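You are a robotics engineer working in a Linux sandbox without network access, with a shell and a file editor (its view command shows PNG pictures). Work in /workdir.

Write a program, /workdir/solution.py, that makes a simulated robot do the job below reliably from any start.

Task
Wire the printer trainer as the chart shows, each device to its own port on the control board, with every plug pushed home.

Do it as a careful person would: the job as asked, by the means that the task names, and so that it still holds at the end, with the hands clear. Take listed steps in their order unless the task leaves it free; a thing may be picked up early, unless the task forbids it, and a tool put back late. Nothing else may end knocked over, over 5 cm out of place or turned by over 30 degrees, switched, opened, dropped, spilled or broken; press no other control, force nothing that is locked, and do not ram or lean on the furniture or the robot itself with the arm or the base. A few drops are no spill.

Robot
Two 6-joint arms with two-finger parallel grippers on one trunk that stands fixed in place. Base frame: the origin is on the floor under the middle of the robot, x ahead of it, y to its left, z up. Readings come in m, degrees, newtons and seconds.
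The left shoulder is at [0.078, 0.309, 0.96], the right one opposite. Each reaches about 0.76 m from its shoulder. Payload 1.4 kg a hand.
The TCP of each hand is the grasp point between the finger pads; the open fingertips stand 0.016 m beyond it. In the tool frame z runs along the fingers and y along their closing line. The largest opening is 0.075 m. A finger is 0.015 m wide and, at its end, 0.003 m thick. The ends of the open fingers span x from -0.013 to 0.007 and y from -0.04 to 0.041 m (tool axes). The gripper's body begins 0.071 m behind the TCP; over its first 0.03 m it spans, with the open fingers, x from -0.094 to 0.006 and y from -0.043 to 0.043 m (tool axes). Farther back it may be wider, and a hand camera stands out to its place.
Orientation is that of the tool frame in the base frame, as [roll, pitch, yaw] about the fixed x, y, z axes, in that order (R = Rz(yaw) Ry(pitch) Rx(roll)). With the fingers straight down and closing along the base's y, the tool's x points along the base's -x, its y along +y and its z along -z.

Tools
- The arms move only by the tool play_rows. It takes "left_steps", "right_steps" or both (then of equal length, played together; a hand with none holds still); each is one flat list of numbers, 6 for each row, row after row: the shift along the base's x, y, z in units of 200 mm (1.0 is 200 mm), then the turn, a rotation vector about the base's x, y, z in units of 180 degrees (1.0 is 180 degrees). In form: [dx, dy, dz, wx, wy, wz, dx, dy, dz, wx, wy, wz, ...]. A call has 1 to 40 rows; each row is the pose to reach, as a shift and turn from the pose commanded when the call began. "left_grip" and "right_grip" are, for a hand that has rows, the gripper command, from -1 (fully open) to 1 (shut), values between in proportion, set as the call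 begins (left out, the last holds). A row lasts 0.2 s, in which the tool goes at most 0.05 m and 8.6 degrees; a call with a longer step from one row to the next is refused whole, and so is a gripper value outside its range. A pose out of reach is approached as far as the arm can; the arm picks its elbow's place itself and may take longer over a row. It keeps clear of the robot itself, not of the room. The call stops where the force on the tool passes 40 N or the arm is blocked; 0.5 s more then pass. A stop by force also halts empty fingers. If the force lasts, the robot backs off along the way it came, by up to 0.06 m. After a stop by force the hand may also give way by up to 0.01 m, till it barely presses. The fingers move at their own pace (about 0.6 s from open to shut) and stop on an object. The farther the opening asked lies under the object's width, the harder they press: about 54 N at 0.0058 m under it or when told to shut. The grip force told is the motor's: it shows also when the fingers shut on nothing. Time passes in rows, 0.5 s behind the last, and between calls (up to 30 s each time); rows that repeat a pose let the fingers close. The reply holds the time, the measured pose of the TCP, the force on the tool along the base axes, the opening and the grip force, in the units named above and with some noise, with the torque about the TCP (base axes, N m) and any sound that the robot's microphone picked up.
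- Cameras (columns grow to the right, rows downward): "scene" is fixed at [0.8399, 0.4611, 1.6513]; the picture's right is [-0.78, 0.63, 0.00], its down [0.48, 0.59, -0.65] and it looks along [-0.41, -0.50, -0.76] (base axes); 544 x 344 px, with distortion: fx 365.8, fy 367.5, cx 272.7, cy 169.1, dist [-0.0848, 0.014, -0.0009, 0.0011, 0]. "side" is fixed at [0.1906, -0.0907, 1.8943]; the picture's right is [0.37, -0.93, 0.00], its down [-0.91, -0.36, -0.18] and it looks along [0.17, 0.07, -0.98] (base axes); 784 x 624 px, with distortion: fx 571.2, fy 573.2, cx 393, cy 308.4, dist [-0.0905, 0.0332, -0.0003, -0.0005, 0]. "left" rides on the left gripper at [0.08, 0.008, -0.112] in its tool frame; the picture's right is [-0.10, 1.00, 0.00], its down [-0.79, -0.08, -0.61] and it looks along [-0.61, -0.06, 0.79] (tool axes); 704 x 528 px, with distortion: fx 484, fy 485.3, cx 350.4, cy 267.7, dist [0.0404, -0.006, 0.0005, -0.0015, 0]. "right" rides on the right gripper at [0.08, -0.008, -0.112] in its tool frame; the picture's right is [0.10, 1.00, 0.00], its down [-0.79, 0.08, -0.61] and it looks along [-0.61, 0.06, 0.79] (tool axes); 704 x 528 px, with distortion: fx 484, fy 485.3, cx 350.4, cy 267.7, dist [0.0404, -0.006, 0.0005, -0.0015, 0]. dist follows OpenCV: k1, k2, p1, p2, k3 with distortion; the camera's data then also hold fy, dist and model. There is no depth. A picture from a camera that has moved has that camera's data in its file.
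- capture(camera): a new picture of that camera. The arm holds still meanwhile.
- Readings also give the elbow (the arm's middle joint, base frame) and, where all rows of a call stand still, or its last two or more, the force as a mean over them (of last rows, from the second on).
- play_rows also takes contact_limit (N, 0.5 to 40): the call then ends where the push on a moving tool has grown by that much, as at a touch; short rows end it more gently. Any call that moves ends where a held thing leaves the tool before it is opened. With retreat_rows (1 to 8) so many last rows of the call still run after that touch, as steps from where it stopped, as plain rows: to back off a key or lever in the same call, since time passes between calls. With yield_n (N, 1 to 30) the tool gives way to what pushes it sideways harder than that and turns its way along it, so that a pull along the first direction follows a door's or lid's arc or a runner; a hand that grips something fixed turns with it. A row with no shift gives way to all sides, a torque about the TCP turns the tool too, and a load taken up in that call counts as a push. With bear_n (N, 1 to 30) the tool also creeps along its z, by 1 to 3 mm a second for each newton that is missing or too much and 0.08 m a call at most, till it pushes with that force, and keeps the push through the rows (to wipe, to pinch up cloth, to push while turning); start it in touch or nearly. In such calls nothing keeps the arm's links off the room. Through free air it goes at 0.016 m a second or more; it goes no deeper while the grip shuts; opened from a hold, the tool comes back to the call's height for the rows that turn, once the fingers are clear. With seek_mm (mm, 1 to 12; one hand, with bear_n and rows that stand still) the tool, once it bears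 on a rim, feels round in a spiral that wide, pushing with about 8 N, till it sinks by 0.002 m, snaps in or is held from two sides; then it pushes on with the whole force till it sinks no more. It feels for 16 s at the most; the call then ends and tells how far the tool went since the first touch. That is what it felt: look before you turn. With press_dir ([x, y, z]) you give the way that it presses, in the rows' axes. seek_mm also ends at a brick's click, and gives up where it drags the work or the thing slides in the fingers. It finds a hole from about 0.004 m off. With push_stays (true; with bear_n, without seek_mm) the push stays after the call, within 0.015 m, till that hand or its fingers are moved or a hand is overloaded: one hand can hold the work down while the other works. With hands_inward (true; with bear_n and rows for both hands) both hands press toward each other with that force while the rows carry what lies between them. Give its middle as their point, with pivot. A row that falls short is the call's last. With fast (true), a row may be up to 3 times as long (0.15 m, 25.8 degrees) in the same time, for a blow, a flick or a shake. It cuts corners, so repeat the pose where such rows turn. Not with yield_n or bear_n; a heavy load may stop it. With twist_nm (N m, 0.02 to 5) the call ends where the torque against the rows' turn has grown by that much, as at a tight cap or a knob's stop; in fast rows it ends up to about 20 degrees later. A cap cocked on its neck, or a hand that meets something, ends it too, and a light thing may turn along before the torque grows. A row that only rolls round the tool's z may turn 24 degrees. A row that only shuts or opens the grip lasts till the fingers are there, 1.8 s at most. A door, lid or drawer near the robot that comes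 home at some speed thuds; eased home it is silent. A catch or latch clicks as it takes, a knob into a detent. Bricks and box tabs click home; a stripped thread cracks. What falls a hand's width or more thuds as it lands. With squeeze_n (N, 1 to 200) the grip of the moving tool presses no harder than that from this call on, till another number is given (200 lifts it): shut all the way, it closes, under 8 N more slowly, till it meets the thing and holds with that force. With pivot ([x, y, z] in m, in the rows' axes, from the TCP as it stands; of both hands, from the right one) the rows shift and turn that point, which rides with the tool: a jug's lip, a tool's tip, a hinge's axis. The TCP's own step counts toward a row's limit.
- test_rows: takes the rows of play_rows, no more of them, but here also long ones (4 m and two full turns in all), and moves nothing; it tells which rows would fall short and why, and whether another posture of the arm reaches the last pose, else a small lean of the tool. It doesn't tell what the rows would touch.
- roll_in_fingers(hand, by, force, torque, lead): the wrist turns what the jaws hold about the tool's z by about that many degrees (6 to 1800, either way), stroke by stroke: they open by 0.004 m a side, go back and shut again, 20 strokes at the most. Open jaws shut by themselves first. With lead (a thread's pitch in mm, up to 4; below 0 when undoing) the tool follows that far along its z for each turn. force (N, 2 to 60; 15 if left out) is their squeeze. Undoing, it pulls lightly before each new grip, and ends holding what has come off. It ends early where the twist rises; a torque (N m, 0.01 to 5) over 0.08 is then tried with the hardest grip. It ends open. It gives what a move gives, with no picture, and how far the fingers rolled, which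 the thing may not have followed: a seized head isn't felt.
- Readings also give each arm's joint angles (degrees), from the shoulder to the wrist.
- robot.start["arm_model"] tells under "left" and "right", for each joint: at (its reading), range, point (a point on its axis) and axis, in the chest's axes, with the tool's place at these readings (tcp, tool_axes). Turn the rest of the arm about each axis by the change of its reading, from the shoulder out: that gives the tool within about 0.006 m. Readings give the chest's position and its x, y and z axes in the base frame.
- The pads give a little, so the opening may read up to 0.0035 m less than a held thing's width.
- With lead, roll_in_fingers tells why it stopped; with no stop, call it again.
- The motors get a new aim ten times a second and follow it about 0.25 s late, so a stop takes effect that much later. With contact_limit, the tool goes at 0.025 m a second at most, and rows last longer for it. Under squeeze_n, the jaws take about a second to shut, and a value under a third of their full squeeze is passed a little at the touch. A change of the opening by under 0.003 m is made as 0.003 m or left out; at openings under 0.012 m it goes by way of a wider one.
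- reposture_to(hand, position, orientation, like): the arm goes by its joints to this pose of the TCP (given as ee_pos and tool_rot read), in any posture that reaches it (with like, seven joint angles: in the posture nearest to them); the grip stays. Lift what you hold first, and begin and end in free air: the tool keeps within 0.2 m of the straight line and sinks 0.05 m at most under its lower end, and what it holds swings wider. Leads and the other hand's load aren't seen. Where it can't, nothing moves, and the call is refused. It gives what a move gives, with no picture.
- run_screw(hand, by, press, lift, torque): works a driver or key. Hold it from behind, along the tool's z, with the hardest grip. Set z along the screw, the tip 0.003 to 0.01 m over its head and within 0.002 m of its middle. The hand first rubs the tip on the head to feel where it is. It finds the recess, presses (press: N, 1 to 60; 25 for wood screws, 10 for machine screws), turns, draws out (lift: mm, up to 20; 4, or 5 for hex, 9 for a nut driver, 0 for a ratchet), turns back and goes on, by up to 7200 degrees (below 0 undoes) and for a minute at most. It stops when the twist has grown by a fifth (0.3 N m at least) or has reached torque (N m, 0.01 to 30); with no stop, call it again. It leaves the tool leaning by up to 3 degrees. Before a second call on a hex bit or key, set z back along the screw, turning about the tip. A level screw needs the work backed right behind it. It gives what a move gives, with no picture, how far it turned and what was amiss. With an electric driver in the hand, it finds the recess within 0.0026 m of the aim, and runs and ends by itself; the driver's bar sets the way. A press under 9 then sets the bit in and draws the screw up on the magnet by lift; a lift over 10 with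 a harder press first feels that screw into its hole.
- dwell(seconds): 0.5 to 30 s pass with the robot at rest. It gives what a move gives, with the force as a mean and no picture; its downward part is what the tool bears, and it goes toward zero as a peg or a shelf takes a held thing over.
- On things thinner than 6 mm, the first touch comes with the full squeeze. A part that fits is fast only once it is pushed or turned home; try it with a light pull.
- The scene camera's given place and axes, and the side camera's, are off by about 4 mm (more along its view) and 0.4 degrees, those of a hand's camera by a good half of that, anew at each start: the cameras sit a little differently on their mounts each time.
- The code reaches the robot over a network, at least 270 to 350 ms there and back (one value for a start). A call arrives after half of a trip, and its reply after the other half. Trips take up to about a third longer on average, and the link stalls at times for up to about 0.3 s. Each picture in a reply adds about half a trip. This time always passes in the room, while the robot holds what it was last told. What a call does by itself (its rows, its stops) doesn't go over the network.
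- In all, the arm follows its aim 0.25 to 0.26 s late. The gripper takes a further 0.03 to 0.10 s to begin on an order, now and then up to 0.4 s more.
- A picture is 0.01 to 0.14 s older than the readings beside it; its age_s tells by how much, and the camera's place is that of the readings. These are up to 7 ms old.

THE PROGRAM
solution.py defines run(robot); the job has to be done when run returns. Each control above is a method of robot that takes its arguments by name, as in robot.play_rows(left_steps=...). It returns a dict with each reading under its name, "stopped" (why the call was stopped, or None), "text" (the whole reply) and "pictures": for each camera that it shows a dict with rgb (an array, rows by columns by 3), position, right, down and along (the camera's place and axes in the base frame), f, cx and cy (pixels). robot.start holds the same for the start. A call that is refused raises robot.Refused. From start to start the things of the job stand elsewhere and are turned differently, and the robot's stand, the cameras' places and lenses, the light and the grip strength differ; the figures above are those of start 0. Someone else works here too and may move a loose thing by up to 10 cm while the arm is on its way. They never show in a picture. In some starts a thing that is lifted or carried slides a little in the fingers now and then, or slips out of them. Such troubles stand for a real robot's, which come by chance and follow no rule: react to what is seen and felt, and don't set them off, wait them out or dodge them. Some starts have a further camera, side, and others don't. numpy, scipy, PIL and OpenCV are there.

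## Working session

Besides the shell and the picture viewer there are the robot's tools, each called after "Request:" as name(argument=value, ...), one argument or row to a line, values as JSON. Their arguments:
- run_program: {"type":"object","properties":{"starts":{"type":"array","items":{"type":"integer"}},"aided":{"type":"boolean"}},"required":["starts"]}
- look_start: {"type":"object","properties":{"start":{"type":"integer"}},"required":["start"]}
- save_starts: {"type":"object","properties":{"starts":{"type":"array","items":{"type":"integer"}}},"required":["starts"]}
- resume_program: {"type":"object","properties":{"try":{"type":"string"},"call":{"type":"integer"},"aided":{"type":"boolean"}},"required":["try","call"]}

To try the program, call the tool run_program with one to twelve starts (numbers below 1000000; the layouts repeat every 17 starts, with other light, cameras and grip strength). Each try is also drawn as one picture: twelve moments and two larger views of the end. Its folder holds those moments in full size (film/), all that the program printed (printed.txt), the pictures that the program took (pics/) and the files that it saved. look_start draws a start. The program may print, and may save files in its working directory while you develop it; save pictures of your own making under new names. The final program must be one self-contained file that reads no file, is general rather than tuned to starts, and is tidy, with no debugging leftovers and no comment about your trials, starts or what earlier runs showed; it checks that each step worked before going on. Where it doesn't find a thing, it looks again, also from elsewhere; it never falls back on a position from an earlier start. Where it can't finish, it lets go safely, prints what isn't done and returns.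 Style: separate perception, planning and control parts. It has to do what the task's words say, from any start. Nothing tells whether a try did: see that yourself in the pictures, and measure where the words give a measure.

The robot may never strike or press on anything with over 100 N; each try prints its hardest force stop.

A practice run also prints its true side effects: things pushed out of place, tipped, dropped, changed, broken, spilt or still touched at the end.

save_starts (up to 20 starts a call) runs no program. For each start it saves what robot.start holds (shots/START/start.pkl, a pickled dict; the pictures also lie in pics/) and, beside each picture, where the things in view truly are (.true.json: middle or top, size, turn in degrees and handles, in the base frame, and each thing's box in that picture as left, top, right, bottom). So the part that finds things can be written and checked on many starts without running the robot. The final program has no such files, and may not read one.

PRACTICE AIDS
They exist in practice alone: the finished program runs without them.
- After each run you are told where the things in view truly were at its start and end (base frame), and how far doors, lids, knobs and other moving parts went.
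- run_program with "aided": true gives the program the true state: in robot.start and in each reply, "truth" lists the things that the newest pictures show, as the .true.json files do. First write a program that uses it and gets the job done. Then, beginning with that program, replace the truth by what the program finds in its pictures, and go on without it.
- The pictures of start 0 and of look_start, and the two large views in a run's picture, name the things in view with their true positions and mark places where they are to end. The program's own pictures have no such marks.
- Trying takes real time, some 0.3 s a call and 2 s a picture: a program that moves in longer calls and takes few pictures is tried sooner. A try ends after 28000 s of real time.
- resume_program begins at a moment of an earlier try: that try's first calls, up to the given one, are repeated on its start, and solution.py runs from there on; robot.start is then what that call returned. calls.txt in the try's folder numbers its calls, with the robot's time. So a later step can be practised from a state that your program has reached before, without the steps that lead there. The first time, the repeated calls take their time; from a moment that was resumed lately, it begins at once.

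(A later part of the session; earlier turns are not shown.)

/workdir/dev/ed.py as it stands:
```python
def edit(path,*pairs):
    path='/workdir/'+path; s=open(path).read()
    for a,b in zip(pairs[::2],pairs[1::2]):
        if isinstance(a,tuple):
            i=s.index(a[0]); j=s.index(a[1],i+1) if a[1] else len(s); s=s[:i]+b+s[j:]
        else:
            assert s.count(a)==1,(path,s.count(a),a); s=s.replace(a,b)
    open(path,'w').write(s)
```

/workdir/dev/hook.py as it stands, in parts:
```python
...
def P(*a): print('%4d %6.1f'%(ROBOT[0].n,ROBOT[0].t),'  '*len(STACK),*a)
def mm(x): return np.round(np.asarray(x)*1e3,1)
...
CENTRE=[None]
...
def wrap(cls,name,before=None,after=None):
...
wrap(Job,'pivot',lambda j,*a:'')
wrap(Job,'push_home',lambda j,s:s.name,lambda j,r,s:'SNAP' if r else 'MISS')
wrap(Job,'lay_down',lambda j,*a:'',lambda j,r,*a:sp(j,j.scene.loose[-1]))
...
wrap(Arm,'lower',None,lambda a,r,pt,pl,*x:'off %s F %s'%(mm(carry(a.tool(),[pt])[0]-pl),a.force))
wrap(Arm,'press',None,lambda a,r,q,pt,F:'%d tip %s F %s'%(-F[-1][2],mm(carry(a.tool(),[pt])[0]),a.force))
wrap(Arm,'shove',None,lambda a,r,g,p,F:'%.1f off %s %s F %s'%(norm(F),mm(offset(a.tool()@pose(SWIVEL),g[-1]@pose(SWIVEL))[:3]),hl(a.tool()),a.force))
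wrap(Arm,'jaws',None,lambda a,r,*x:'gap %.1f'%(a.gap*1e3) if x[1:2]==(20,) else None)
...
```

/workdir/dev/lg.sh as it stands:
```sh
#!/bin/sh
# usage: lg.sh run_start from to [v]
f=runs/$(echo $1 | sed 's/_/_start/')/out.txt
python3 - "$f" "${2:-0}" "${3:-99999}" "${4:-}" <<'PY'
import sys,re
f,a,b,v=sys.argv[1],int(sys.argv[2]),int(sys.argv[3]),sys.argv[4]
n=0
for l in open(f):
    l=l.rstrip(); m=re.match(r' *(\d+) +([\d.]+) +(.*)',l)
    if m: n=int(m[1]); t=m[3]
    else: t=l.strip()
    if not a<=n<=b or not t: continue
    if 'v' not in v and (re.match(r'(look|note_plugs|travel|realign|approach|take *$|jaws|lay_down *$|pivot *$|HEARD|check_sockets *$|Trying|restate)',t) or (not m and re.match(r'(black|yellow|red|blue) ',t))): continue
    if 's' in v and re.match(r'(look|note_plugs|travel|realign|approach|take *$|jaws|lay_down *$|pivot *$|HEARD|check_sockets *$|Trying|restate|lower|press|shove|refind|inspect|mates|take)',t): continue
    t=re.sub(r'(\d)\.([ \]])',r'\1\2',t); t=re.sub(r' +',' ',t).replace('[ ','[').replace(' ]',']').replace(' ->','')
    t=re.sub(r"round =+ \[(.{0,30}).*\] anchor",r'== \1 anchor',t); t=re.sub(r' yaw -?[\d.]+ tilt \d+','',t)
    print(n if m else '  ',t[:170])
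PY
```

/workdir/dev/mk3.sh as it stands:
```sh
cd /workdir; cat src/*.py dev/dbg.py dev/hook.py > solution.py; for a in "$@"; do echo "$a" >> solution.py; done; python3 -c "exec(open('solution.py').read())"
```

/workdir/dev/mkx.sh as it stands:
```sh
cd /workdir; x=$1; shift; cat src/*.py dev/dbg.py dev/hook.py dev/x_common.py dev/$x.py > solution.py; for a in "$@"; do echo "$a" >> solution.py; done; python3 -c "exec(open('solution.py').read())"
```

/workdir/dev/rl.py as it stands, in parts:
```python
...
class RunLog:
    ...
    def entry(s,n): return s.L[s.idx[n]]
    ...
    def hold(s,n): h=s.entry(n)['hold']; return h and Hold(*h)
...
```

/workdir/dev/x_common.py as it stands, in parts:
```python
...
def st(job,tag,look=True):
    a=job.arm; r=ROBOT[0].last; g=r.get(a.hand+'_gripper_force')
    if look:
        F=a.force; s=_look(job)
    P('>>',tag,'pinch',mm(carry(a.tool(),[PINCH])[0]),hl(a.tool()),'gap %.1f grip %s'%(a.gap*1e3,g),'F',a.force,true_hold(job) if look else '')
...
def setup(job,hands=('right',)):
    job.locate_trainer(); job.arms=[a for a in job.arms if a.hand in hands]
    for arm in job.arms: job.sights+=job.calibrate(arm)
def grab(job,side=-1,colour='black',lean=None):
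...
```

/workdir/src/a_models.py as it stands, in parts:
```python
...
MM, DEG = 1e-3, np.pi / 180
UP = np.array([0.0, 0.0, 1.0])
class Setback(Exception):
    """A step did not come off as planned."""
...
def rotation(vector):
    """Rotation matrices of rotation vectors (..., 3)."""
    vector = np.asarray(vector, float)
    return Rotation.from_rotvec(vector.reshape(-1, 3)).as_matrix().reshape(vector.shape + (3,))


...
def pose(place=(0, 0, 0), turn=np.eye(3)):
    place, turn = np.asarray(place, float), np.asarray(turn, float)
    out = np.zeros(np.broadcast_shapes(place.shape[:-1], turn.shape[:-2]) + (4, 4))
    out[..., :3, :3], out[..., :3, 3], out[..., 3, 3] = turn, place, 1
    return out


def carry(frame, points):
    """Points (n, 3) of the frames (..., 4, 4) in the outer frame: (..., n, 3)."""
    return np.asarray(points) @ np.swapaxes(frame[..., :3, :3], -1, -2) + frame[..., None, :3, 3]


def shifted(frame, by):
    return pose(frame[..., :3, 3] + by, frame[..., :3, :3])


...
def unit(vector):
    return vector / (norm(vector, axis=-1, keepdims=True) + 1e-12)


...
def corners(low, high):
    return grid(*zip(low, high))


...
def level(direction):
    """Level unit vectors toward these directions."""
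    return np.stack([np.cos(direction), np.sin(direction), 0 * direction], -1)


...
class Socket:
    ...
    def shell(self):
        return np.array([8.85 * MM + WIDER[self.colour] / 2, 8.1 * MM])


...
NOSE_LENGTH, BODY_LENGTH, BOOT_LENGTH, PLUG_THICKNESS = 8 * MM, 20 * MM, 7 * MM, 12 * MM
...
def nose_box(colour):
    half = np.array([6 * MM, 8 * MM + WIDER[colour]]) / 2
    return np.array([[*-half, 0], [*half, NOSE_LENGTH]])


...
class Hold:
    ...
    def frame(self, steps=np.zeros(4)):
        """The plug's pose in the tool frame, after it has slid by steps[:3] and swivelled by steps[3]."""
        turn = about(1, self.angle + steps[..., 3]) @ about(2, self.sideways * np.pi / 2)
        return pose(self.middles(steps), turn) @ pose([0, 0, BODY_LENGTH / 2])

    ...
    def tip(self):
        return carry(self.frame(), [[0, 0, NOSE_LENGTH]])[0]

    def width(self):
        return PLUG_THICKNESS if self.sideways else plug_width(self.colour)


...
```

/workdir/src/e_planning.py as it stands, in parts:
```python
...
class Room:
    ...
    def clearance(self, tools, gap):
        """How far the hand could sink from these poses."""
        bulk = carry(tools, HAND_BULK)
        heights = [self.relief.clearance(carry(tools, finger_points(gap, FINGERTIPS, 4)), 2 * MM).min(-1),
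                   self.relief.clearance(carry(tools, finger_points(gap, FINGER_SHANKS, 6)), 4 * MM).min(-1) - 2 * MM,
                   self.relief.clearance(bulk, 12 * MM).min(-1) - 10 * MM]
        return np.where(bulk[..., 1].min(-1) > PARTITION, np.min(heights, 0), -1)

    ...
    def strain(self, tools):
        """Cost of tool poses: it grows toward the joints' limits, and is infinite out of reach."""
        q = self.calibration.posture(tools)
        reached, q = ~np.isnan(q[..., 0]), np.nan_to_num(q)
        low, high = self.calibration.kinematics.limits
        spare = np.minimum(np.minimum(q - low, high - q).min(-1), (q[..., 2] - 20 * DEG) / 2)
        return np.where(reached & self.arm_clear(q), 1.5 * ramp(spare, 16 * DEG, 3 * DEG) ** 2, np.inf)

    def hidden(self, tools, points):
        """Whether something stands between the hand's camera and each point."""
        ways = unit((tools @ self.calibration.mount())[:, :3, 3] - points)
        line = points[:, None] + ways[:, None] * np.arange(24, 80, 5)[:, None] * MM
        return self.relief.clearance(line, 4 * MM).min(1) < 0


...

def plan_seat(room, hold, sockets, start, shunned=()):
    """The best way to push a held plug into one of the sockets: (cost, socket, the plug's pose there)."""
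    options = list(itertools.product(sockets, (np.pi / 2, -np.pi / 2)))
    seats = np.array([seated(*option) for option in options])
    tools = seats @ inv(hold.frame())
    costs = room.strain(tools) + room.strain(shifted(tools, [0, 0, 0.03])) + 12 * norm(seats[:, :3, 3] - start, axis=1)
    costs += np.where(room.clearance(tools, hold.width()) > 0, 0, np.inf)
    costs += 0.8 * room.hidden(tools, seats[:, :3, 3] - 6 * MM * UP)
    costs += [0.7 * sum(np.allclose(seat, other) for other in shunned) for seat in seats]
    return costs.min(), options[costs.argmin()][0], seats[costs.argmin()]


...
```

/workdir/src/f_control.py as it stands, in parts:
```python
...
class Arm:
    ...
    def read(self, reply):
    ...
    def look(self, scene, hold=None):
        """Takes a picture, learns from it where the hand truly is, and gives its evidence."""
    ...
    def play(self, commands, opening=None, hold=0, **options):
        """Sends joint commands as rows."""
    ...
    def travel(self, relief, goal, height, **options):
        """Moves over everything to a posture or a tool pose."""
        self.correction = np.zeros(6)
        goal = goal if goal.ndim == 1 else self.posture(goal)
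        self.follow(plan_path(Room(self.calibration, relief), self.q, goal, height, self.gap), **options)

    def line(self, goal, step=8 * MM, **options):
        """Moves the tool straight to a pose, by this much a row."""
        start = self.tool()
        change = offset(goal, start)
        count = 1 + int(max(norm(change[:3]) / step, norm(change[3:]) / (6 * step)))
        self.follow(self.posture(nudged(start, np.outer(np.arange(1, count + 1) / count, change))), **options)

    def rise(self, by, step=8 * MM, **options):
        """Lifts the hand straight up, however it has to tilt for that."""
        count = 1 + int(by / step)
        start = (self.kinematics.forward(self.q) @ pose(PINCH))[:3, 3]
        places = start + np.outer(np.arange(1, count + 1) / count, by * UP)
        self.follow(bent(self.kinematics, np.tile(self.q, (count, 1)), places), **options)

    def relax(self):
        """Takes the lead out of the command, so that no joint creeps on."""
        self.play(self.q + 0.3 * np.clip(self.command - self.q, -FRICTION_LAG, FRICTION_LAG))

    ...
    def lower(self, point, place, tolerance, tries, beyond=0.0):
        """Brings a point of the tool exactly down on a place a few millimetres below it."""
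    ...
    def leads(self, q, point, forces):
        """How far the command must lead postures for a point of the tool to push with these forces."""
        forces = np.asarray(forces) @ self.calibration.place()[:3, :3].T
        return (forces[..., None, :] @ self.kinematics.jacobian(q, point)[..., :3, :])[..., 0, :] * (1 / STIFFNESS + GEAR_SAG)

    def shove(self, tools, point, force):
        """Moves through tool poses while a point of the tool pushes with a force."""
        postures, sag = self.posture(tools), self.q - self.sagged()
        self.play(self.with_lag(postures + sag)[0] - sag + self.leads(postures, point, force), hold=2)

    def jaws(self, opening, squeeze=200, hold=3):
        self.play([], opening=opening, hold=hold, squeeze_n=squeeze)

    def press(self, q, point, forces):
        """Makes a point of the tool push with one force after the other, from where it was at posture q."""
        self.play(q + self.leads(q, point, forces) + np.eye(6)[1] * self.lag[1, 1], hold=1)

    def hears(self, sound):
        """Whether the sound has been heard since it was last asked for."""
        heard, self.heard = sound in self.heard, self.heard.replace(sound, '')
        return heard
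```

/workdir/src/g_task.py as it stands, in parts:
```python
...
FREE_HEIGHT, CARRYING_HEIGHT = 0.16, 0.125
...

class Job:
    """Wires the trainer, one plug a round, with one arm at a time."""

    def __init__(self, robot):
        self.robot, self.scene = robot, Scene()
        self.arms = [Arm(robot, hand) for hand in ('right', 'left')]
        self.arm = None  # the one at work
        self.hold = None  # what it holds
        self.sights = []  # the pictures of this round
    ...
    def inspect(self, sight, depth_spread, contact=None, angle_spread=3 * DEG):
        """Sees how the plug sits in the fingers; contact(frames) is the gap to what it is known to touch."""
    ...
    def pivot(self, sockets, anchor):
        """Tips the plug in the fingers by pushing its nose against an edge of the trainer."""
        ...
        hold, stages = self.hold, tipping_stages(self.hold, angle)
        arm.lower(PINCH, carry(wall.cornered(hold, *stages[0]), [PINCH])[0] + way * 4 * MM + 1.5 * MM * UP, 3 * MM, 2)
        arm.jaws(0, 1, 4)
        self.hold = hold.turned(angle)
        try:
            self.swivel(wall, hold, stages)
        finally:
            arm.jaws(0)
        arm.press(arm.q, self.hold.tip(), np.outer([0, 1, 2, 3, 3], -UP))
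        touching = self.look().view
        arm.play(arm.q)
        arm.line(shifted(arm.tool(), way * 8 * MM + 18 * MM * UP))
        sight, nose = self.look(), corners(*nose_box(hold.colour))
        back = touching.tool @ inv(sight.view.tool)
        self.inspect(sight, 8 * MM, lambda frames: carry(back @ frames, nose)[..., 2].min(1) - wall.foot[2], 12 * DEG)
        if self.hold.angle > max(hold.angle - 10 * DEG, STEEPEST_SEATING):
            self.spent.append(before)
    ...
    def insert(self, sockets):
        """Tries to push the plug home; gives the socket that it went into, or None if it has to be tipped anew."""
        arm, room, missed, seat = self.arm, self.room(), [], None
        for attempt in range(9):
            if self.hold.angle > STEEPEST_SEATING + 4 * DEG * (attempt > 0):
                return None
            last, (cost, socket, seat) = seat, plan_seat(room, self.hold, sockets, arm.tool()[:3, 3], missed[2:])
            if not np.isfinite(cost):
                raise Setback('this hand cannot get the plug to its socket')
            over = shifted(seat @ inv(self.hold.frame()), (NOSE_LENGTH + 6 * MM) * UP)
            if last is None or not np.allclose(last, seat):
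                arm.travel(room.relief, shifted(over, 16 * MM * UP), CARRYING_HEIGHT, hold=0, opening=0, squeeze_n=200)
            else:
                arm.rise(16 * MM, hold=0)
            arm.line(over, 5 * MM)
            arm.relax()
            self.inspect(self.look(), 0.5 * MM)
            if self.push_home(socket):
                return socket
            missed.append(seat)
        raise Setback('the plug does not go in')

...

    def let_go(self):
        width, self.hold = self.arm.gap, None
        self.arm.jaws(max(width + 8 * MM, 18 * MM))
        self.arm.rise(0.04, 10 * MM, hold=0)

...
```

```bash
cd /workdir; cat > /tmp/e.py <<'E'
exec(open('/workdir/dev/ed.py').read())
edit('src/e_planning.py',
"def plan_seat(room",
'''def entering(hold, seat):
    """How a plug goes in corner first, which finds the hole from millimetres away.

    Gives the tool's poses as the plug is stood up on that corner, the corner in the tool frame, and the way to it.
    """
    tool = shifted(seat @ inv(hold.frame()), NOSE_LENGTH * UP)
    ahead = -unit(tool[:3, 0] * [1, 1, 0])
    ways = np.array([ahead, np.cross(UP, ahead) * np.sign(np.cross(UP, ahead) @ [-1, -0.1, 0])])
    halves = abs(ways @ seat[:3, :3]) @ nose_box(hold.colour)[1]
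    corner = pose(seat[:3, 3] + halves @ ways)
    tilt = np.arcsin(0.9 * MM / halves) @ np.cross(UP, ways)
    tools = corner @ pose(turn=rotation(np.outer(np.linspace(1, 0, 7), tilt))) @ inv(corner) @ tool
    return tools, (inv(tool) @ corner)[:3, 3], ways.sum(0)


def plan_seat(room''')
edit('src/f_control.py',"def shove(self, tools, point, force):","def shove(self, tools, point, forces):","pushes with a force.","pushes with a force, or one for each.","self.leads(postures, point, force)","self.leads(postures, point, forces)")
edit('src/g_task.py',
"arm.press(arm.q, self.hold.tip(), np.outer([0, 1, 2, 3, 3], -UP))",
"arm.press(arm.q, self.hold.tip(), np.outer([0, 0, 1, 2, 3, 3], -UP) + 1.7 * way)")
edit('dev/hook.py',"norm(F),mm(offset","norm(np.reshape(F,(-1,3))[-1]),mm(offset")
E
python3 /tmp/e.py
cat > dev/x2.py <<'E'
def tipst(job,tag,socket):
    a=job.arm; job.look(); T=a.tool(); tip=carry(T,[job.hold.tip()])[0]-socket.mouth
    c=[(np.array(t['centre'])-CENTRE[0]-socket.mouth,t) for t in ROBOT[0].truth if 'plug' in t['name']]
    c,t=min(c,key=lambda c:norm(c[0]))
    P('>>',tag,'tip',mm(tip),'true centre',mm(c),'tilt',t['tilt'],'yaw',t['yaw'],'F',a.force)
def wig(N,ax,ay,cycles=1):
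    t=np.arange(1,6*cycles+1)*np.pi/3
    return np.r_[[[0,0,-N]],np.c_[ax*np.cos(t),ay*np.sin(t)/.866,-N+0*t],[[0,0,-N]]]
def work(job):
    setup(job); arm=job.arms[0]
    sockets=grab(job); st(job,'taken')
    job.pivot(sockets,None); st(job,'pivoted')
    if job.hold.angle>38*DEG: job.pivot(sockets,None); st(job,'pivoted')
    room=job.room(); cost,socket,seat=plan_seat(room,job.hold,sockets,arm.tool()[:3,3]); hold=job.hold
    tools,corner,way=entering(hold,seat)
    arm.travel(room.relief,shifted(tools[0],22*MM*UP),CARRYING_HEIGHT,hold=0)
    for d in ((0,0),(0,2),(0,-2),(2,0),(-2,0),(2,2),(-2,-2)):
      try:
        d=np.r_[d,0]*MM
        arm.line(shifted(tools[0],d-3*MM*way+5*MM*UP),5*MM); arm.relax(); job.hold=hold; job.inspect(job.look(),.5*MM); tip=job.hold.tip()
        tools,corner,way=entering(job.hold,seat); tools=shifted(tools,d)
        arm.lower(corner,carry(tools[0],[corner])[0]-3*MM*way,.8*MM,3,.3*DEG); tipst(job,'%s low'%mm(d),socket)
        arm.shove(shifted(tools[[0]*4],-1.5*MM*UP),corner,np.outer([0,1,2,3],way)-3*UP); tipst(job,'slid',socket)
        arm.shove(shifted(tools[1:],-2*MM*UP),corner,np.outer(np.linspace(3,1.5,6),way)-4.5*UP); tipst(job,'up',socket)
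        arm.press(arm.q,tip,wig(9,2,2,1)); tipst(job,'end',socket)
        if 'snap' in arm.heard: break
        arm.play(arm.q); arm.rise(20*MM)
      except Setback: arm.rise(25*MM)
    job.let_go()
Job.work=work
E
sh dev/mkx.sh x2
```

```text
(no output)
```

Request:
run_program(
  starts=[0,1,4,8],
  aided=true,
)

```text
start 0: the program ran to its end; ended at 284 s after 152 calls; force stops 0; side effects: none; picture: runs/025_start0/film.png
truly, at the start (base frame, m): black lead middle [0.337, 0.077, 0.743]; black plug middle [0.322, -0.02, 0.746], turned -177.0 degrees; black plug middle [0.362, -0.018, 0.746], turned -177.0 degrees; black lead middle [0.347, -0.504, 0.743]; black plug middle [0.368, -0.407, 0.746], turned -23.0 degrees; black plug middle [0.405, -0.423, 0.746], turned -23.0 degrees; black lead middle [0.469, 0.168, 0.743]; black plug middle [0.435, 0.076, 0.746], turned 171.0 degrees; black plug middle [0.474, 0.069, 0.746], turned 171.0 degrees; black lead middle [0.491, -0.567, 0.744]; black plug middle [0.472, -0.47, 0.746], turned 0.0 degrees; black plug middle [0.512, -0.47, 0.746], turned 0.0 degrees; yellow lead middle [0.568, 0.162, 0.743]; yellow plug middle [0.515, 0.079, 0.746], turned 159.0 degrees; yellow plug middle [0.552, 0.065, 0.746], turned 159.0 degrees; blue lead middle [0.535, -0.504, 0.743]
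truly, at the end (base frame, m): black lead middle [0.337, 0.077, 0.743]; black plug middle [0.322, -0.02, 0.746], turned -177.0 degrees; black plug middle [0.362, -0.018, 0.746], turned -177.0 degrees; black lead middle [0.347, -0.504, 0.743]; black plug middle [0.368, -0.407, 0.746], turned -23.0 degrees; black plug middle [0.405, -0.423, 0.746], turned -23.0 degrees; black lead middle [0.469, 0.168, 0.743]; black plug middle [0.435, 0.076, 0.746], turned 171.0 degrees; black plug middle [0.474, 0.069, 0.746], turned 171.0 degrees; black lead middle [0.577, -0.3, 0.781]; black plug middle [0.52, -0.328, 0.763], turned -60.0 degrees; black plug middle [0.54, -0.404, 0.751], turned -22.0 degrees; yellow lead middle [0.568, 0.162, 0.743]; yellow plug middle [0.515, 0.079, 0.746], turned 159.0 degrees; yellow plug middle [0.552, 0.065, 0.746], turned 159.0 degrees; blue lead middle [0.535, -0.503, 0.743]

start 1: the program ran to its end; ended at 276 s after 159 calls; force stops 0; side effects: none; picture: runs/025_start1/film.png
truly, at the start (base frame, m): black lead middle [0.338, 0.299, 0.743]; black plug middle [0.32, 0.202, 0.746], turned -179.0 degrees; black plug middle [0.36, 0.203, 0.746], turned -179.0 degrees; black lead middle [0.392, -0.315, 0.744]; black plug middle [0.334, -0.232, 0.746], turned 24.0 degrees; black plug middle [0.371, -0.22, 0.746], turned 25.0 degrees; black lead middle [0.475, 0.341, 0.743]; black plug middle [0.439, 0.249, 0.746], turned 171.0 degrees; black plug middle [0.479, 0.243, 0.746], turned 171.0 degrees; black lead middle [0.461, -0.313, 0.744]; black plug middle [0.465, -0.214, 0.746], turned -13.0 degrees; black plug middle [0.504, -0.223, 0.746], turned -14.0 degrees; yellow lead middle [0.545, 0.345, 0.743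]; yellow plug middle [0.518, 0.251, 0.746], turned 176.0 degrees; yellow plug middle [0.558, 0.248, 0.746], turned 176.0 degrees; blue lead middle [0.543, -0.365, 0.743]
truly, at the end (base frame, m): black lead middle [0.338, 0.299, 0.743]; black plug middle [0.32, 0.202, 0.746], turned -179.0 degrees; black plug middle [0.36, 0.203, 0.746], turned -179.0 degrees; black lead middle [0.479, -0.207, 0.754]; black plug middle [0.39, -0.24, 0.747], turned 100.0 degrees; black plug middle [0.382, -0.224, 0.749], turned 104.0 degrees; black lead middle [0.475, 0.341, 0.743]; black plug middle [0.439, 0.249, 0.746], turned 171.0 degrees; black plug middle [0.479, 0.243, 0.746], turned 171.0 degrees; black lead middle [0.564, -0.127, 0.778]; black plug middle [0.462, -0.202, 0.752], turned 122.0 degrees; black plug middle [0.508, -0.086, 0.766], turned 119.0 degrees; yellow lead middle [0.545, 0.345, 0.743]; yellow plug middle [0.518, 0.251, 0.746], turned 176.0 degrees; yellow plug middle [0.558, 0.248, 0.746], turned 176.0 degrees; blue lead middle [0.543, -0.365, 0.743]

start 4: the program ran to its end; ended at 278 s after 158 calls; force stops 0; side effects: none; picture: runs/025_start4/film.png
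truly, at the start (base frame, m): black lead middle [0.287, 0.069, 0.743]; black plug middle [0.297, -0.029, 0.746], turned -162.0 degrees; black plug middle [0.336, -0.016, 0.746], turned -162.0 degrees; black lead middle [0.404, -0.57, 0.743]; black plug middle [0.345, -0.491, 0.746], turned 25.0 degrees; black plug middle [0.381, -0.474, 0.746], turned 25.0 degrees; black lead middle [0.36, 0.148, 0.743]; black plug middle [0.367, 0.05, 0.746], turned -164.0 degrees; black plug middle [0.406, 0.06, 0.746], turned -164.0 degrees; black lead middle [0.472, -0.567, 0.743]; black plug middle [0.435, -0.475, 0.746], turned 10.0 degrees; black plug middle [0.474, -0.468, 0.746], turned 10.0 degrees; yellow lead middle [0.454, 0.145, 0.743]; yellow plug middle [0.471, 0.048, 0.746], turned -158.0 degrees; yellow plug middle [0.508, 0.063, 0.746], turned -158.0 degrees; blue lead middle [0.557, -0.557, 0.743]
truly, at the end (base frame, m): black lead middle [0.287, 0.069, 0.743]; black plug middle [0.297, -0.029, 0.746], turned -162.0 degrees; black plug middle [0.336, -0.016, 0.746], turned -162.0 degrees; black lead middle [0.404, -0.57, 0.743]; black plug middle [0.345, -0.491, 0.746], turned 25.0 degrees; black plug middle [0.381, -0.474, 0.746], turned 25.0 degrees; black lead middle [0.36, 0.148, 0.743]; black plug middle [0.367, 0.05, 0.746], turned -164.0 degrees; black plug middle [0.406, 0.06, 0.746], turned -164.0 degrees; black lead middle [0.451, -0.291, 0.773]; black plug middle [0.506, -0.367, 0.763], turned -163.0 degrees; black plug middle [0.488, -0.38, 0.762], turned -142.0 degrees; yellow lead middle [0.454, 0.145, 0.743]; yellow plug middle [0.471, 0.048, 0.746], turned -158.0 degrees; yellow plug middle [0.508, 0.063, 0.746], turned -158.0 degrees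; blue lead middle [0.557, -0.557, 0.743]

start 8: the program ran to its end; ended at 286 s after 154 calls; force stops 0; side effects: none; picture: runs/025_start8/film.png
truly, at the start (base frame, m): black lead middle [0.287, 0.216, 0.743]; black plug middle [0.267, 0.119, 0.746], turned -180.0 degrees; black plug middle [0.307, 0.119, 0.746], turned -180.0 degrees; black lead middle [0.229, -0.546, 0.743]; black plug middle [0.228, -0.447, 0.746], turned -11.0 degrees; black plug middle [0.267, -0.455, 0.746], turned -11.0 degrees; black lead middle [0.342, 0.125, 0.743]; black plug middle [0.316, 0.03, 0.746], turned 178.0 degrees; black plug middle [0.356, 0.029, 0.746], turned 178.0 degrees; black lead middle [0.428, -0.526, 0.743]; black plug middle [0.385, -0.437, 0.746], turned 14.0 degrees; black plug middle [0.424, -0.427, 0.746], turned 14.0 degrees; yellow lead middle [0.449, 0.139, 0.743]; yellow plug middle [0.398, 0.055, 0.746], turned 160.0 degrees; yellow plug middle [0.435, 0.041, 0.746], turned 160.0 degrees; blue lead middle [0.531, -0.566, 0.743]
truly, at the end (base frame, m): black lead middle [0.287, 0.216, 0.743]; black plug middle [0.267, 0.119, 0.746], turned -180.0 degrees; black plug middle [0.307, 0.119, 0.746], turned -180.0 degrees; black lead middle [0.229, -0.546, 0.743]; black plug middle [0.228, -0.447, 0.746], turned -11.0 degrees; black plug middle [0.267, -0.455, 0.746], turned -11.0 degrees; black lead middle [0.342, 0.125, 0.743]; black plug middle [0.316, 0.03, 0.746], turned 178.0 degrees; black plug middle [0.356, 0.029, 0.746], turned 178.0 degrees; black lead middle [0.497, -0.249, 0.79]; black plug middle [0.492, -0.349, 0.78], turned 171.0 degrees; black plug middle [0.432, -0.322, 0.765], turned 160.0 degrees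; yellow lead middle [0.449, 0.139, 0.743]; yellow plug middle [0.398, 0.055, 0.746], turned 160.0 degrees; yellow plug middle [0.435, 0.041, 0.746], turned 160.0 degrees; blue lead middle [0.531, -0.566, 0.743]
```

```bash
cd /workdir; for s in 0 1 4 8; do echo == $s; sh dev/lg.sh 025_$s 38 | grep -v "^[0-9]* \(press\|lower\|shove\)" | sed 's/ F \[.*//; s/true centre/T/; s/yaw.*//; s/^[0-9]* >> //' | awk '/inspect/{n++; if(n>2) next} /low|slid|^up/{sub(/tip \[[^]]*\]/,""); printf "%s", $0; next} {print}' | cut -c1-200; done
```

```text
== 0
43 inspect hold [-11 1.5 18.9] 12.7 q0.65 tip [-27.8 -209.6 19.1] gap 16.0 [err [1.5 -1.3 -1.5]]
pivoted pinch [-28.6 -205.9 46.9] [-90 2 -1] gap 16.0 grip None
48 inspect hold [-10.7 1.4 18.6] 10.6 q0.69 tip [29.4 -111.4 38.7] gap 16.0 [err [-0.4 1.4 -1.2]]
[0 0 0] low  T [3.1 1 18.2] tilt 19 slid  T [-3.9 7 16.2] tilt 20 up  T [-0.9 0 15.2] tilt 1 end tip [-0.8 1.8 -5.3] T [0.1 0 13.2] tilt 1 
[0 2 0] low  T [3.1 5 22.2] tilt 20 slid  T [-25 19 9.2] tilt 12 up  T [-21.9 9 1.2] tilt 6 end tip [-24.8 11.7 -17.6] T [-21.9 9 1.2] tilt 6 
[0 -2 0] low  T [0.1 -1 18.2] tilt 17 slid  T [-3.9 4 17.2] tilt 16 up  T [-6.9 5 17.2] tilt 4 end tip [-7.7 7.2 -1.9] T [-6.9 5 17.2] tilt 4 
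[2 0 0] low  T [5.1 0 21.2] tilt 16 slid  T [-2.9 4 15.2] tilt 17 up  T [-0.9 0 16.2] tilt 3 end tip [-0.7 1.1 -5.4] T [0.1 -1 13.2] tilt 3 
[-2 0 0] low  T [-1.9 1 17.2] tilt 16 slid  T [-3.9 6 16.2] tilt 17 up  T [-2.9 1 17.2] tilt 2 end tip [-3.6 2.8 -1.9] T [-2.9 1 16.2] tilt 2 
[2 2 0] low  T [3.1 2 18.2] tilt 17 slid  T [-20.9 20 11.2] tilt 15 up  T [-18.9 11 2.2] tilt 5 end tip [-21.6 13.1 -15.7] T [-18.9 11 2.2] tilt 5 
[-2 -2 0] low  T [-0.9 0 20.2] tilt 19 slid  T [-4.9 0 17.2] tilt 19 up  T [-8.9 2 17.2] tilt 3 end tip [-9.7 3.9 -1.5] T [-8.9 2 17.2] tilt 3 
   Not done: no plug in port X, X MOTOR, port Y, Y MOTOR, port Z, Z MOTOR, port E, EXTRUDER, port STOP, END STOP, port FAN, FAN, port HEAT, HEATER.
152 end, cpu 13
== 1
45 inspect hold [-9 1 17.9] 20.1 q0.74 tip [12.7 -210.7 15.6] gap 16.0 [err [-0.2 -0.4 0.4]]
pivoted pinch [12 -210.7 41.6] [-90 2 -1] gap 16.0 grip None
50 inspect hold [-9.1 1.5 18] 20.9 q0.66 tip [23.9 -110.9 36.4] gap 16.0 [err [-0.7 0.7 1.3]]
[0 0 0] low  T [2.1 4 22.2] tilt 20 slid  T [-2.9 5 15.2] tilt 19 up  T [-0.9 0 15.2] tilt 0 end tip [-0.6 0.3 -2] T [0.1 0 15.2] tilt 0 
[0 2 0] low  T [-0.9 6 17.2] tilt 17 slid  T [-2.9 6 15.2] tilt 22 up  T [0.1 1 15.2] tilt 3 end tip [-0.4 0.8 -2.3] T [0.1 1 14.2] tilt 3 
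[0 -2 0] low  T [0.1 3 16.2] tilt 21 slid  T [-2.9 6 15.2] tilt 21 up  T [-0.9 1 16.2] tilt 2 end tip [-0.5 0.7 -2] T [0.1 0 15.2] tilt 2 
[2 0 0] low  T [1.1 5 16.2] tilt 20 slid  T [-2.9 5 15.2] tilt 19 up  T [0.1 0 15.2] tilt 1 end tip [-0.4 0.4 -3.8] T [0.1 0 13.2] tilt 1 
[-2 0 0] low  T [-1.9 5 16.2] tilt 18 slid  T [-2.9 6 15.2] tilt 21 up  T [-0.9 1 15.2] tilt 2 end tip [-0.5 0.5 -3] T [0.1 1 13.2] tilt 2 
[2 2 0] low  T [3.1 10 20.2] tilt 20 slid  T [1.1 10 17.2] tilt 21 up  T [-18.9 12 3.2] tilt 5 end tip [-20.9 12.1 -12.9] T [-18.9 12 3.2] tilt 5 
[-2 -2 0] low  T [-0.9 2 16.2] tilt 22 slid  T [-3.9 7 16.2] tilt 21 up  T [-4.9 3 17.2] tilt 2 end tip [-5.6 2.8 0.1] T [-4.9 3 17.2] tilt 2 
   Not done: no plug in port X, X MOTOR, port Y, Y MOTOR, port Z, Z MOTOR, port E, EXTRUDER, port STOP, END STOP, port FAN, FAN, port HEAT, HEATER.
159 end, cpu 14
== 4
44 inspect hold [-6.1 -0.3 18.5] 17.8 q0.78 tip [-43 -218.2 19.6] gap 15.8 [err [-0.2 0.3 0.7]]
pivoted pinch [-42.9 -219.7 46.5] [-91 0 1] gap 15.8 grip None
49 inspect hold [-5.9 -0.3 18.5] 16.4 q0.72 tip [29.3 -111.5 38.3] gap 15.8 [err [0.3 0.5 1.4]]
[0 0 0] low  T [0 3 17.2] tilt 21 slid  T [-3 6 15.2] tilt 22 up  T [0 1 15.2] tilt 3 end tip [0.3 0.4 -3.1] T [0 1 13.2] tilt 3 
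[0 2 0] low  T [-1 5 15.2] tilt 21 slid  T [-3 6 15.2] tilt 22 up  T [-1 1 15.2] tilt 4 end tip [-0.3 0 -2.4] T [0 1 14.2] tilt 4 
[0 -2 0] low  T [-4 2 16.2] tilt 22 slid  T [-4 5 16.2] tilt 20 up  T [-1 0 15.2] tilt 1 end tip [0.6 -0 -3.4] T [0 0 14.2] tilt 1 
[2 0 0] low  T [-1 4 15.2] tilt 19 slid  T [-3 5 15.2] tilt 20 up  T [0 0 15.2] tilt 1 end tip [0.4 -0.2 -3.5] T [0 0 13.2] tilt 1 
[-2 0 0] low  T [-2 2 16.2] tilt 20 slid  T [-4 6 16.2] tilt 21 up  T [-1 1 15.2] tilt 3 end tip [0.2 -0.1 -3.6] T [-1 1 13.2] tilt 3 
[2 2 0] low  T [1 5 17.2] tilt 21 slid  T [-2 6 15.2] tilt 22 up  T [0 1 15.2] tilt 3 end tip [0.2 0.2 -3.1] T [0 1 13.2] tilt 3 
[-2 -2 0] low  T [-1 2 16.2] tilt 21 slid  T [-4 5 16.2] tilt 20 up  T [-1 0 15.2] tilt 1 end tip [0.3 -0.6 -3] T [-1 0 14.2] tilt 1 
   Not done: no plug in port X, X MOTOR, port Y, Y MOTOR, port Z, Z MOTOR, port E, EXTRUDER, port STOP, END STOP, port FAN, FAN, port HEAT, HEATER.
158 end, cpu 13
== 8
44 inspect hold [-9.1 0.8 15.6] 10.7 q0.66 tip [-12.1 -213.5 19.3] gap 16.1 [err [0.8 -0.1 0.9]]
pivoted pinch [-12.9 -210.3 43.8] [-90 1 0] gap 16.1 grip None
49 inspect hold [-8.7 0.6 15.6] 8.8 q0.60 tip [29.5 -110.8 36.6] gap 16.1 [err [-0.5 -0.1 0.7]]
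[0 0 0] low  T [0 1 16.2] tilt 20 slid  T [-3 6 15.2] tilt 21 up  T [-1 0 15.2] tilt 2 end tip [-0.5 0.8 -3.5] T [0 0 13.2] tilt 2 
[0 2 0] low  T [0 4 15.2] tilt 21 slid  T [-3 6 15.2] tilt 22 up  T [0 1 15.2] tilt 2 end tip [-0.6 0.5 -3.4] T [0 1 13.2] tilt 2 
[0 -2 0] low  T [0 -1 16.2] tilt 22 slid  T [-4 6 16.2] tilt 21 up  T [-1 0 15.2] tilt 2 end tip [-0.9 -0.2 -2.1] T [0 0 14.2] tilt 2 
[2 0 0] low  T [2 3 16.2] tilt 20 slid  T [-3 4 15.2] tilt 17 up  T [0 -1 15.2] tilt 2 end tip [-0.5 -1 -3.6] T [0 -1 13.2] tilt 2 
[-2 0 0] low  T [-1 0 16.2] tilt 17 slid  T [-4 5 16.2] tilt 18 up  T [-1 -1 15.2] tilt 2 end tip [-0.7 -0.8 -3.4] T [0 -1 13.2] tilt 2 
[2 2 0] low  T [1 3 16.2] tilt 17 slid  T [0 6 15.2] tilt 22 up  T [0 1 15.2] tilt 2 end tip [-0.6 0.2 -3.1] T [0 1 13.2] tilt 2 
[-2 -2 0] low  T [-1 1 16.2] tilt 21 slid  T [-3 4 15.2] tilt 21 up  T [-1 0 15.2] tilt 1 end tip [-0.7 -0.4 -3.4] T [0 0 13.2] tilt 1 
   Not done: no plug in port X, X MOTOR, port Y, Y MOTOR, port Z, Z MOTOR, port E, EXTRUDER, port STOP, END STOP, port FAN, FAN, port HEAT, HEATER.
154 end, cpu 13
```

```bash
cd /workdir; cat > /tmp/e.py <<'E'
exec(open('/workdir/dev/ed.py').read())
edit('src/e_planning.py',
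("def entering(hold, seat):","def plan_seat(room"),
'''class Entry:
    """How a held plug goes into its seat corner first, which finds the hole from millimetres away."""

    def __init__(self, hold, seat):
        upright = shifted(seat @ inv(hold.frame()), NOSE_LENGTH * UP)
        ahead = unit(upright[:3, 0] * [1, 1, 0]) * (-1 if hold.angle > 5 * DEG else 1)
        aside = np.cross(UP, ahead)
        ways = np.array([ahead, aside * np.sign(aside @ [-1, -0.1, 0])])
        halves = abs(ways @ seat[:3, :3]) @ nose_box(hold.colour)[1]
        corner = pose(seat[:3, 3] + halves @ ways)
        tilts = np.outer(np.linspace(1, 0, 7), np.arcsin(0.9 * MM / halves) @ np.cross(UP, ways))
        self.tools = corner @ pose(turn=rotation(tilts)) @ inv(corner) @ upright  # as it is stood up on the corner
        self.corner = (inv(upright) @ corner)[:3, 3]  # in the tool frame
        self.way = ways.sum(0)  # from the hole's middle to that corner
        self.landing = shifted(self.tools[0], -np.minimum(halves + 0.3 * MM, 4.5 * MM) @ ways)


''',
'''    costs = room.strain(tools) + room.strain(shifted(tools, [0, 0, 0.03])) + 12 * norm(seats[:, :3, 3] - start, axis=1)
    costs += np.where(room.clearance(tools, hold.width()) > 0, 0, np.inf)
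    costs += 0.8 * room.hidden(tools, seats[:, :3, 3] - 6 * MM * UP)
''','''    landings = np.array([Entry(hold, seat).landing for seat in seats])
    costs = room.strain(tools) + room.strain(shifted(landings, 0.025 * UP)) + 12 * norm(seats[:, :3, 3] - start, axis=1)
    costs += np.where(np.minimum(*room.clearance(np.array([tools, landings]), hold.width())) > 0, 0, np.inf)
    costs += 0.8 * room.hidden(landings, seats[:, :3, 3])
''')
edit('src/g_task.py',
("            over = shifted(seat @ inv","    def let_go"),
'''            over = shifted(Entry(self.hold, seat).landing, 5 * MM * UP)
            if last is None or not np.allclose(last, seat):
                arm.travel(room.relief, shifted(over, 16 * MM * UP), CARRYING_HEIGHT, hold=0)
            else:
                arm.rise(max(over[2, 3] - arm.tool()[2, 3], 0) + 12 * MM, hold=0)
            arm.line(over, 5 * MM)
            arm.relax()
            self.inspect(self.look(), 0.7 * MM)
            if self.enter(socket, Entry(self.hold, seat)) and self.push_home(socket):
                return socket
            self.feel_depth(socket)
            missed.append(seat)
        raise Setback('the plug does not go in')

    def enter(self, socket, entry):
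        """Sets the nose's corner into the mouth, draws it into the hole's corner and stands the plug up there."""
        arm = self.arm
        arm.lower(entry.corner, carry(entry.landing, [entry.corner])[0], 0.8 * MM, 3, 0.3 * DEG)
        arm.press(arm.q, entry.corner, np.outer([0, 0, 0, 1, 2, 3, 3.2], entry.way) - 3.5 * UP)
        off = (carry(arm.tool(), [entry.corner]) - carry(entry.tools[0], [entry.corner]))[0]
        if abs(off).max() > 7 * MM:
            return False
        tools = shifted(entry.tools[1:], off - np.outer(np.linspace(1, 3.5, 6), MM * UP))
        arm.shove(tools, entry.corner, np.outer(np.linspace(2.6, 1, 6), entry.way) - 5 * UP)
        return abs(self.tip_from(socket)[:2]).max() < 4.5 * MM

    def tip_from(self, socket):
        return carry(self.arm.tool(), [self.hold.tip()])[0] - socket.mouth

    def push_home(self, socket):
        """Presses the plug down with a wiggle until it snaps; once more, after letting it settle in looser fingers."""
        arm, tip = self.arm, self.hold.tip()
        arm.hears('snap')
        for settle in (False, True):
            if settle:
                arm.play(arm.q, hold=2)
                arm.jaws(0, 1, 4)
                arm.press(arm.q, tip, wiggle([2] * 7, 2))
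                arm.jaws(0)
            touching, sunk = arm.q, self.tip_from(socket)[2]
            arm.press(touching, tip, wiggle([5, 7, 8, 9, 10, 11, 12], 2))
            if abs(self.tip_from(socket)[:2]).max() > 5 * MM or self.tip_from(socket)[2] < sunk - 9 * MM:
                return False
            try:
                arm.press(touching, tip, wiggle([14, 16, 18, 20, 22, 24, 26, 28, 28], 2))
            except Setback:
                pass  # a stop on force is as good an end of the push as any
            if arm.hears('snap'):
                arm.play(arm.q)
                return True
            arm.press(touching, tip, np.outer([12, 3], -UP))
            if self.tip_from(socket)[2] > sunk - 0.8 * MM and sunk > -1 * MM:
                return False
        return False

    def feel_depth(self, socket):
        """Where the nose has come to rest on the socket's rim, that tells how far the plug stands out of the fingers."""
        nose, off = corners(*nose_box(self.hold.colour)), self.tip_from(socket)
        if (abs(off[:2]) < socket.shell()).all() and abs(off[2]) < 8 * MM:
            self.inspect(self.look(), 2 * MM, lambda frames: carry(frames, nose)[..., 2].min(1) - socket.mouth[2], 5 * DEG)
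        self.arm.play(self.arm.q)

''',
"for attempt in range(9):","for attempt in range(7):",
"class Job:",'''def wiggle(pushes, across):
    """Forces that push down while they circle."""
    return np.outer(pushes, -UP) + across * level(np.arange(len(pushes)) * np.pi / 3)


class Job:''')
edit('dev/hook.py',"wrap(Job,'push_home',lambda j,s:s.name,lambda j,r,s:'SNAP' if r else 'MISS')",
"wrap(Job,'push_home',None,lambda j,r,s:'SNAP' if r else 'MISS')\nwrap(Job,'enter',None,lambda j,r,s,e:'%s %s %s'%(s.name,r,mm(j.tip_from(s))))",
"wrap(Arm,'press',None,lambda a,r,q,pt,F:'%d tip %s F %s'%(-F[-1][2],mm(carry(a.tool(),[pt])[0]),a.force))","wrap(Arm,'press',None,lambda a,r,q,pt,F:'%d tip %s'%(-F[-1][2],mm(carry(a.tool(),[pt])[0])))")
E
python3 /tmp/e.py; sh dev/mk3.sh "MOST_ROUNDS=9"
```

```text
(no output)
```

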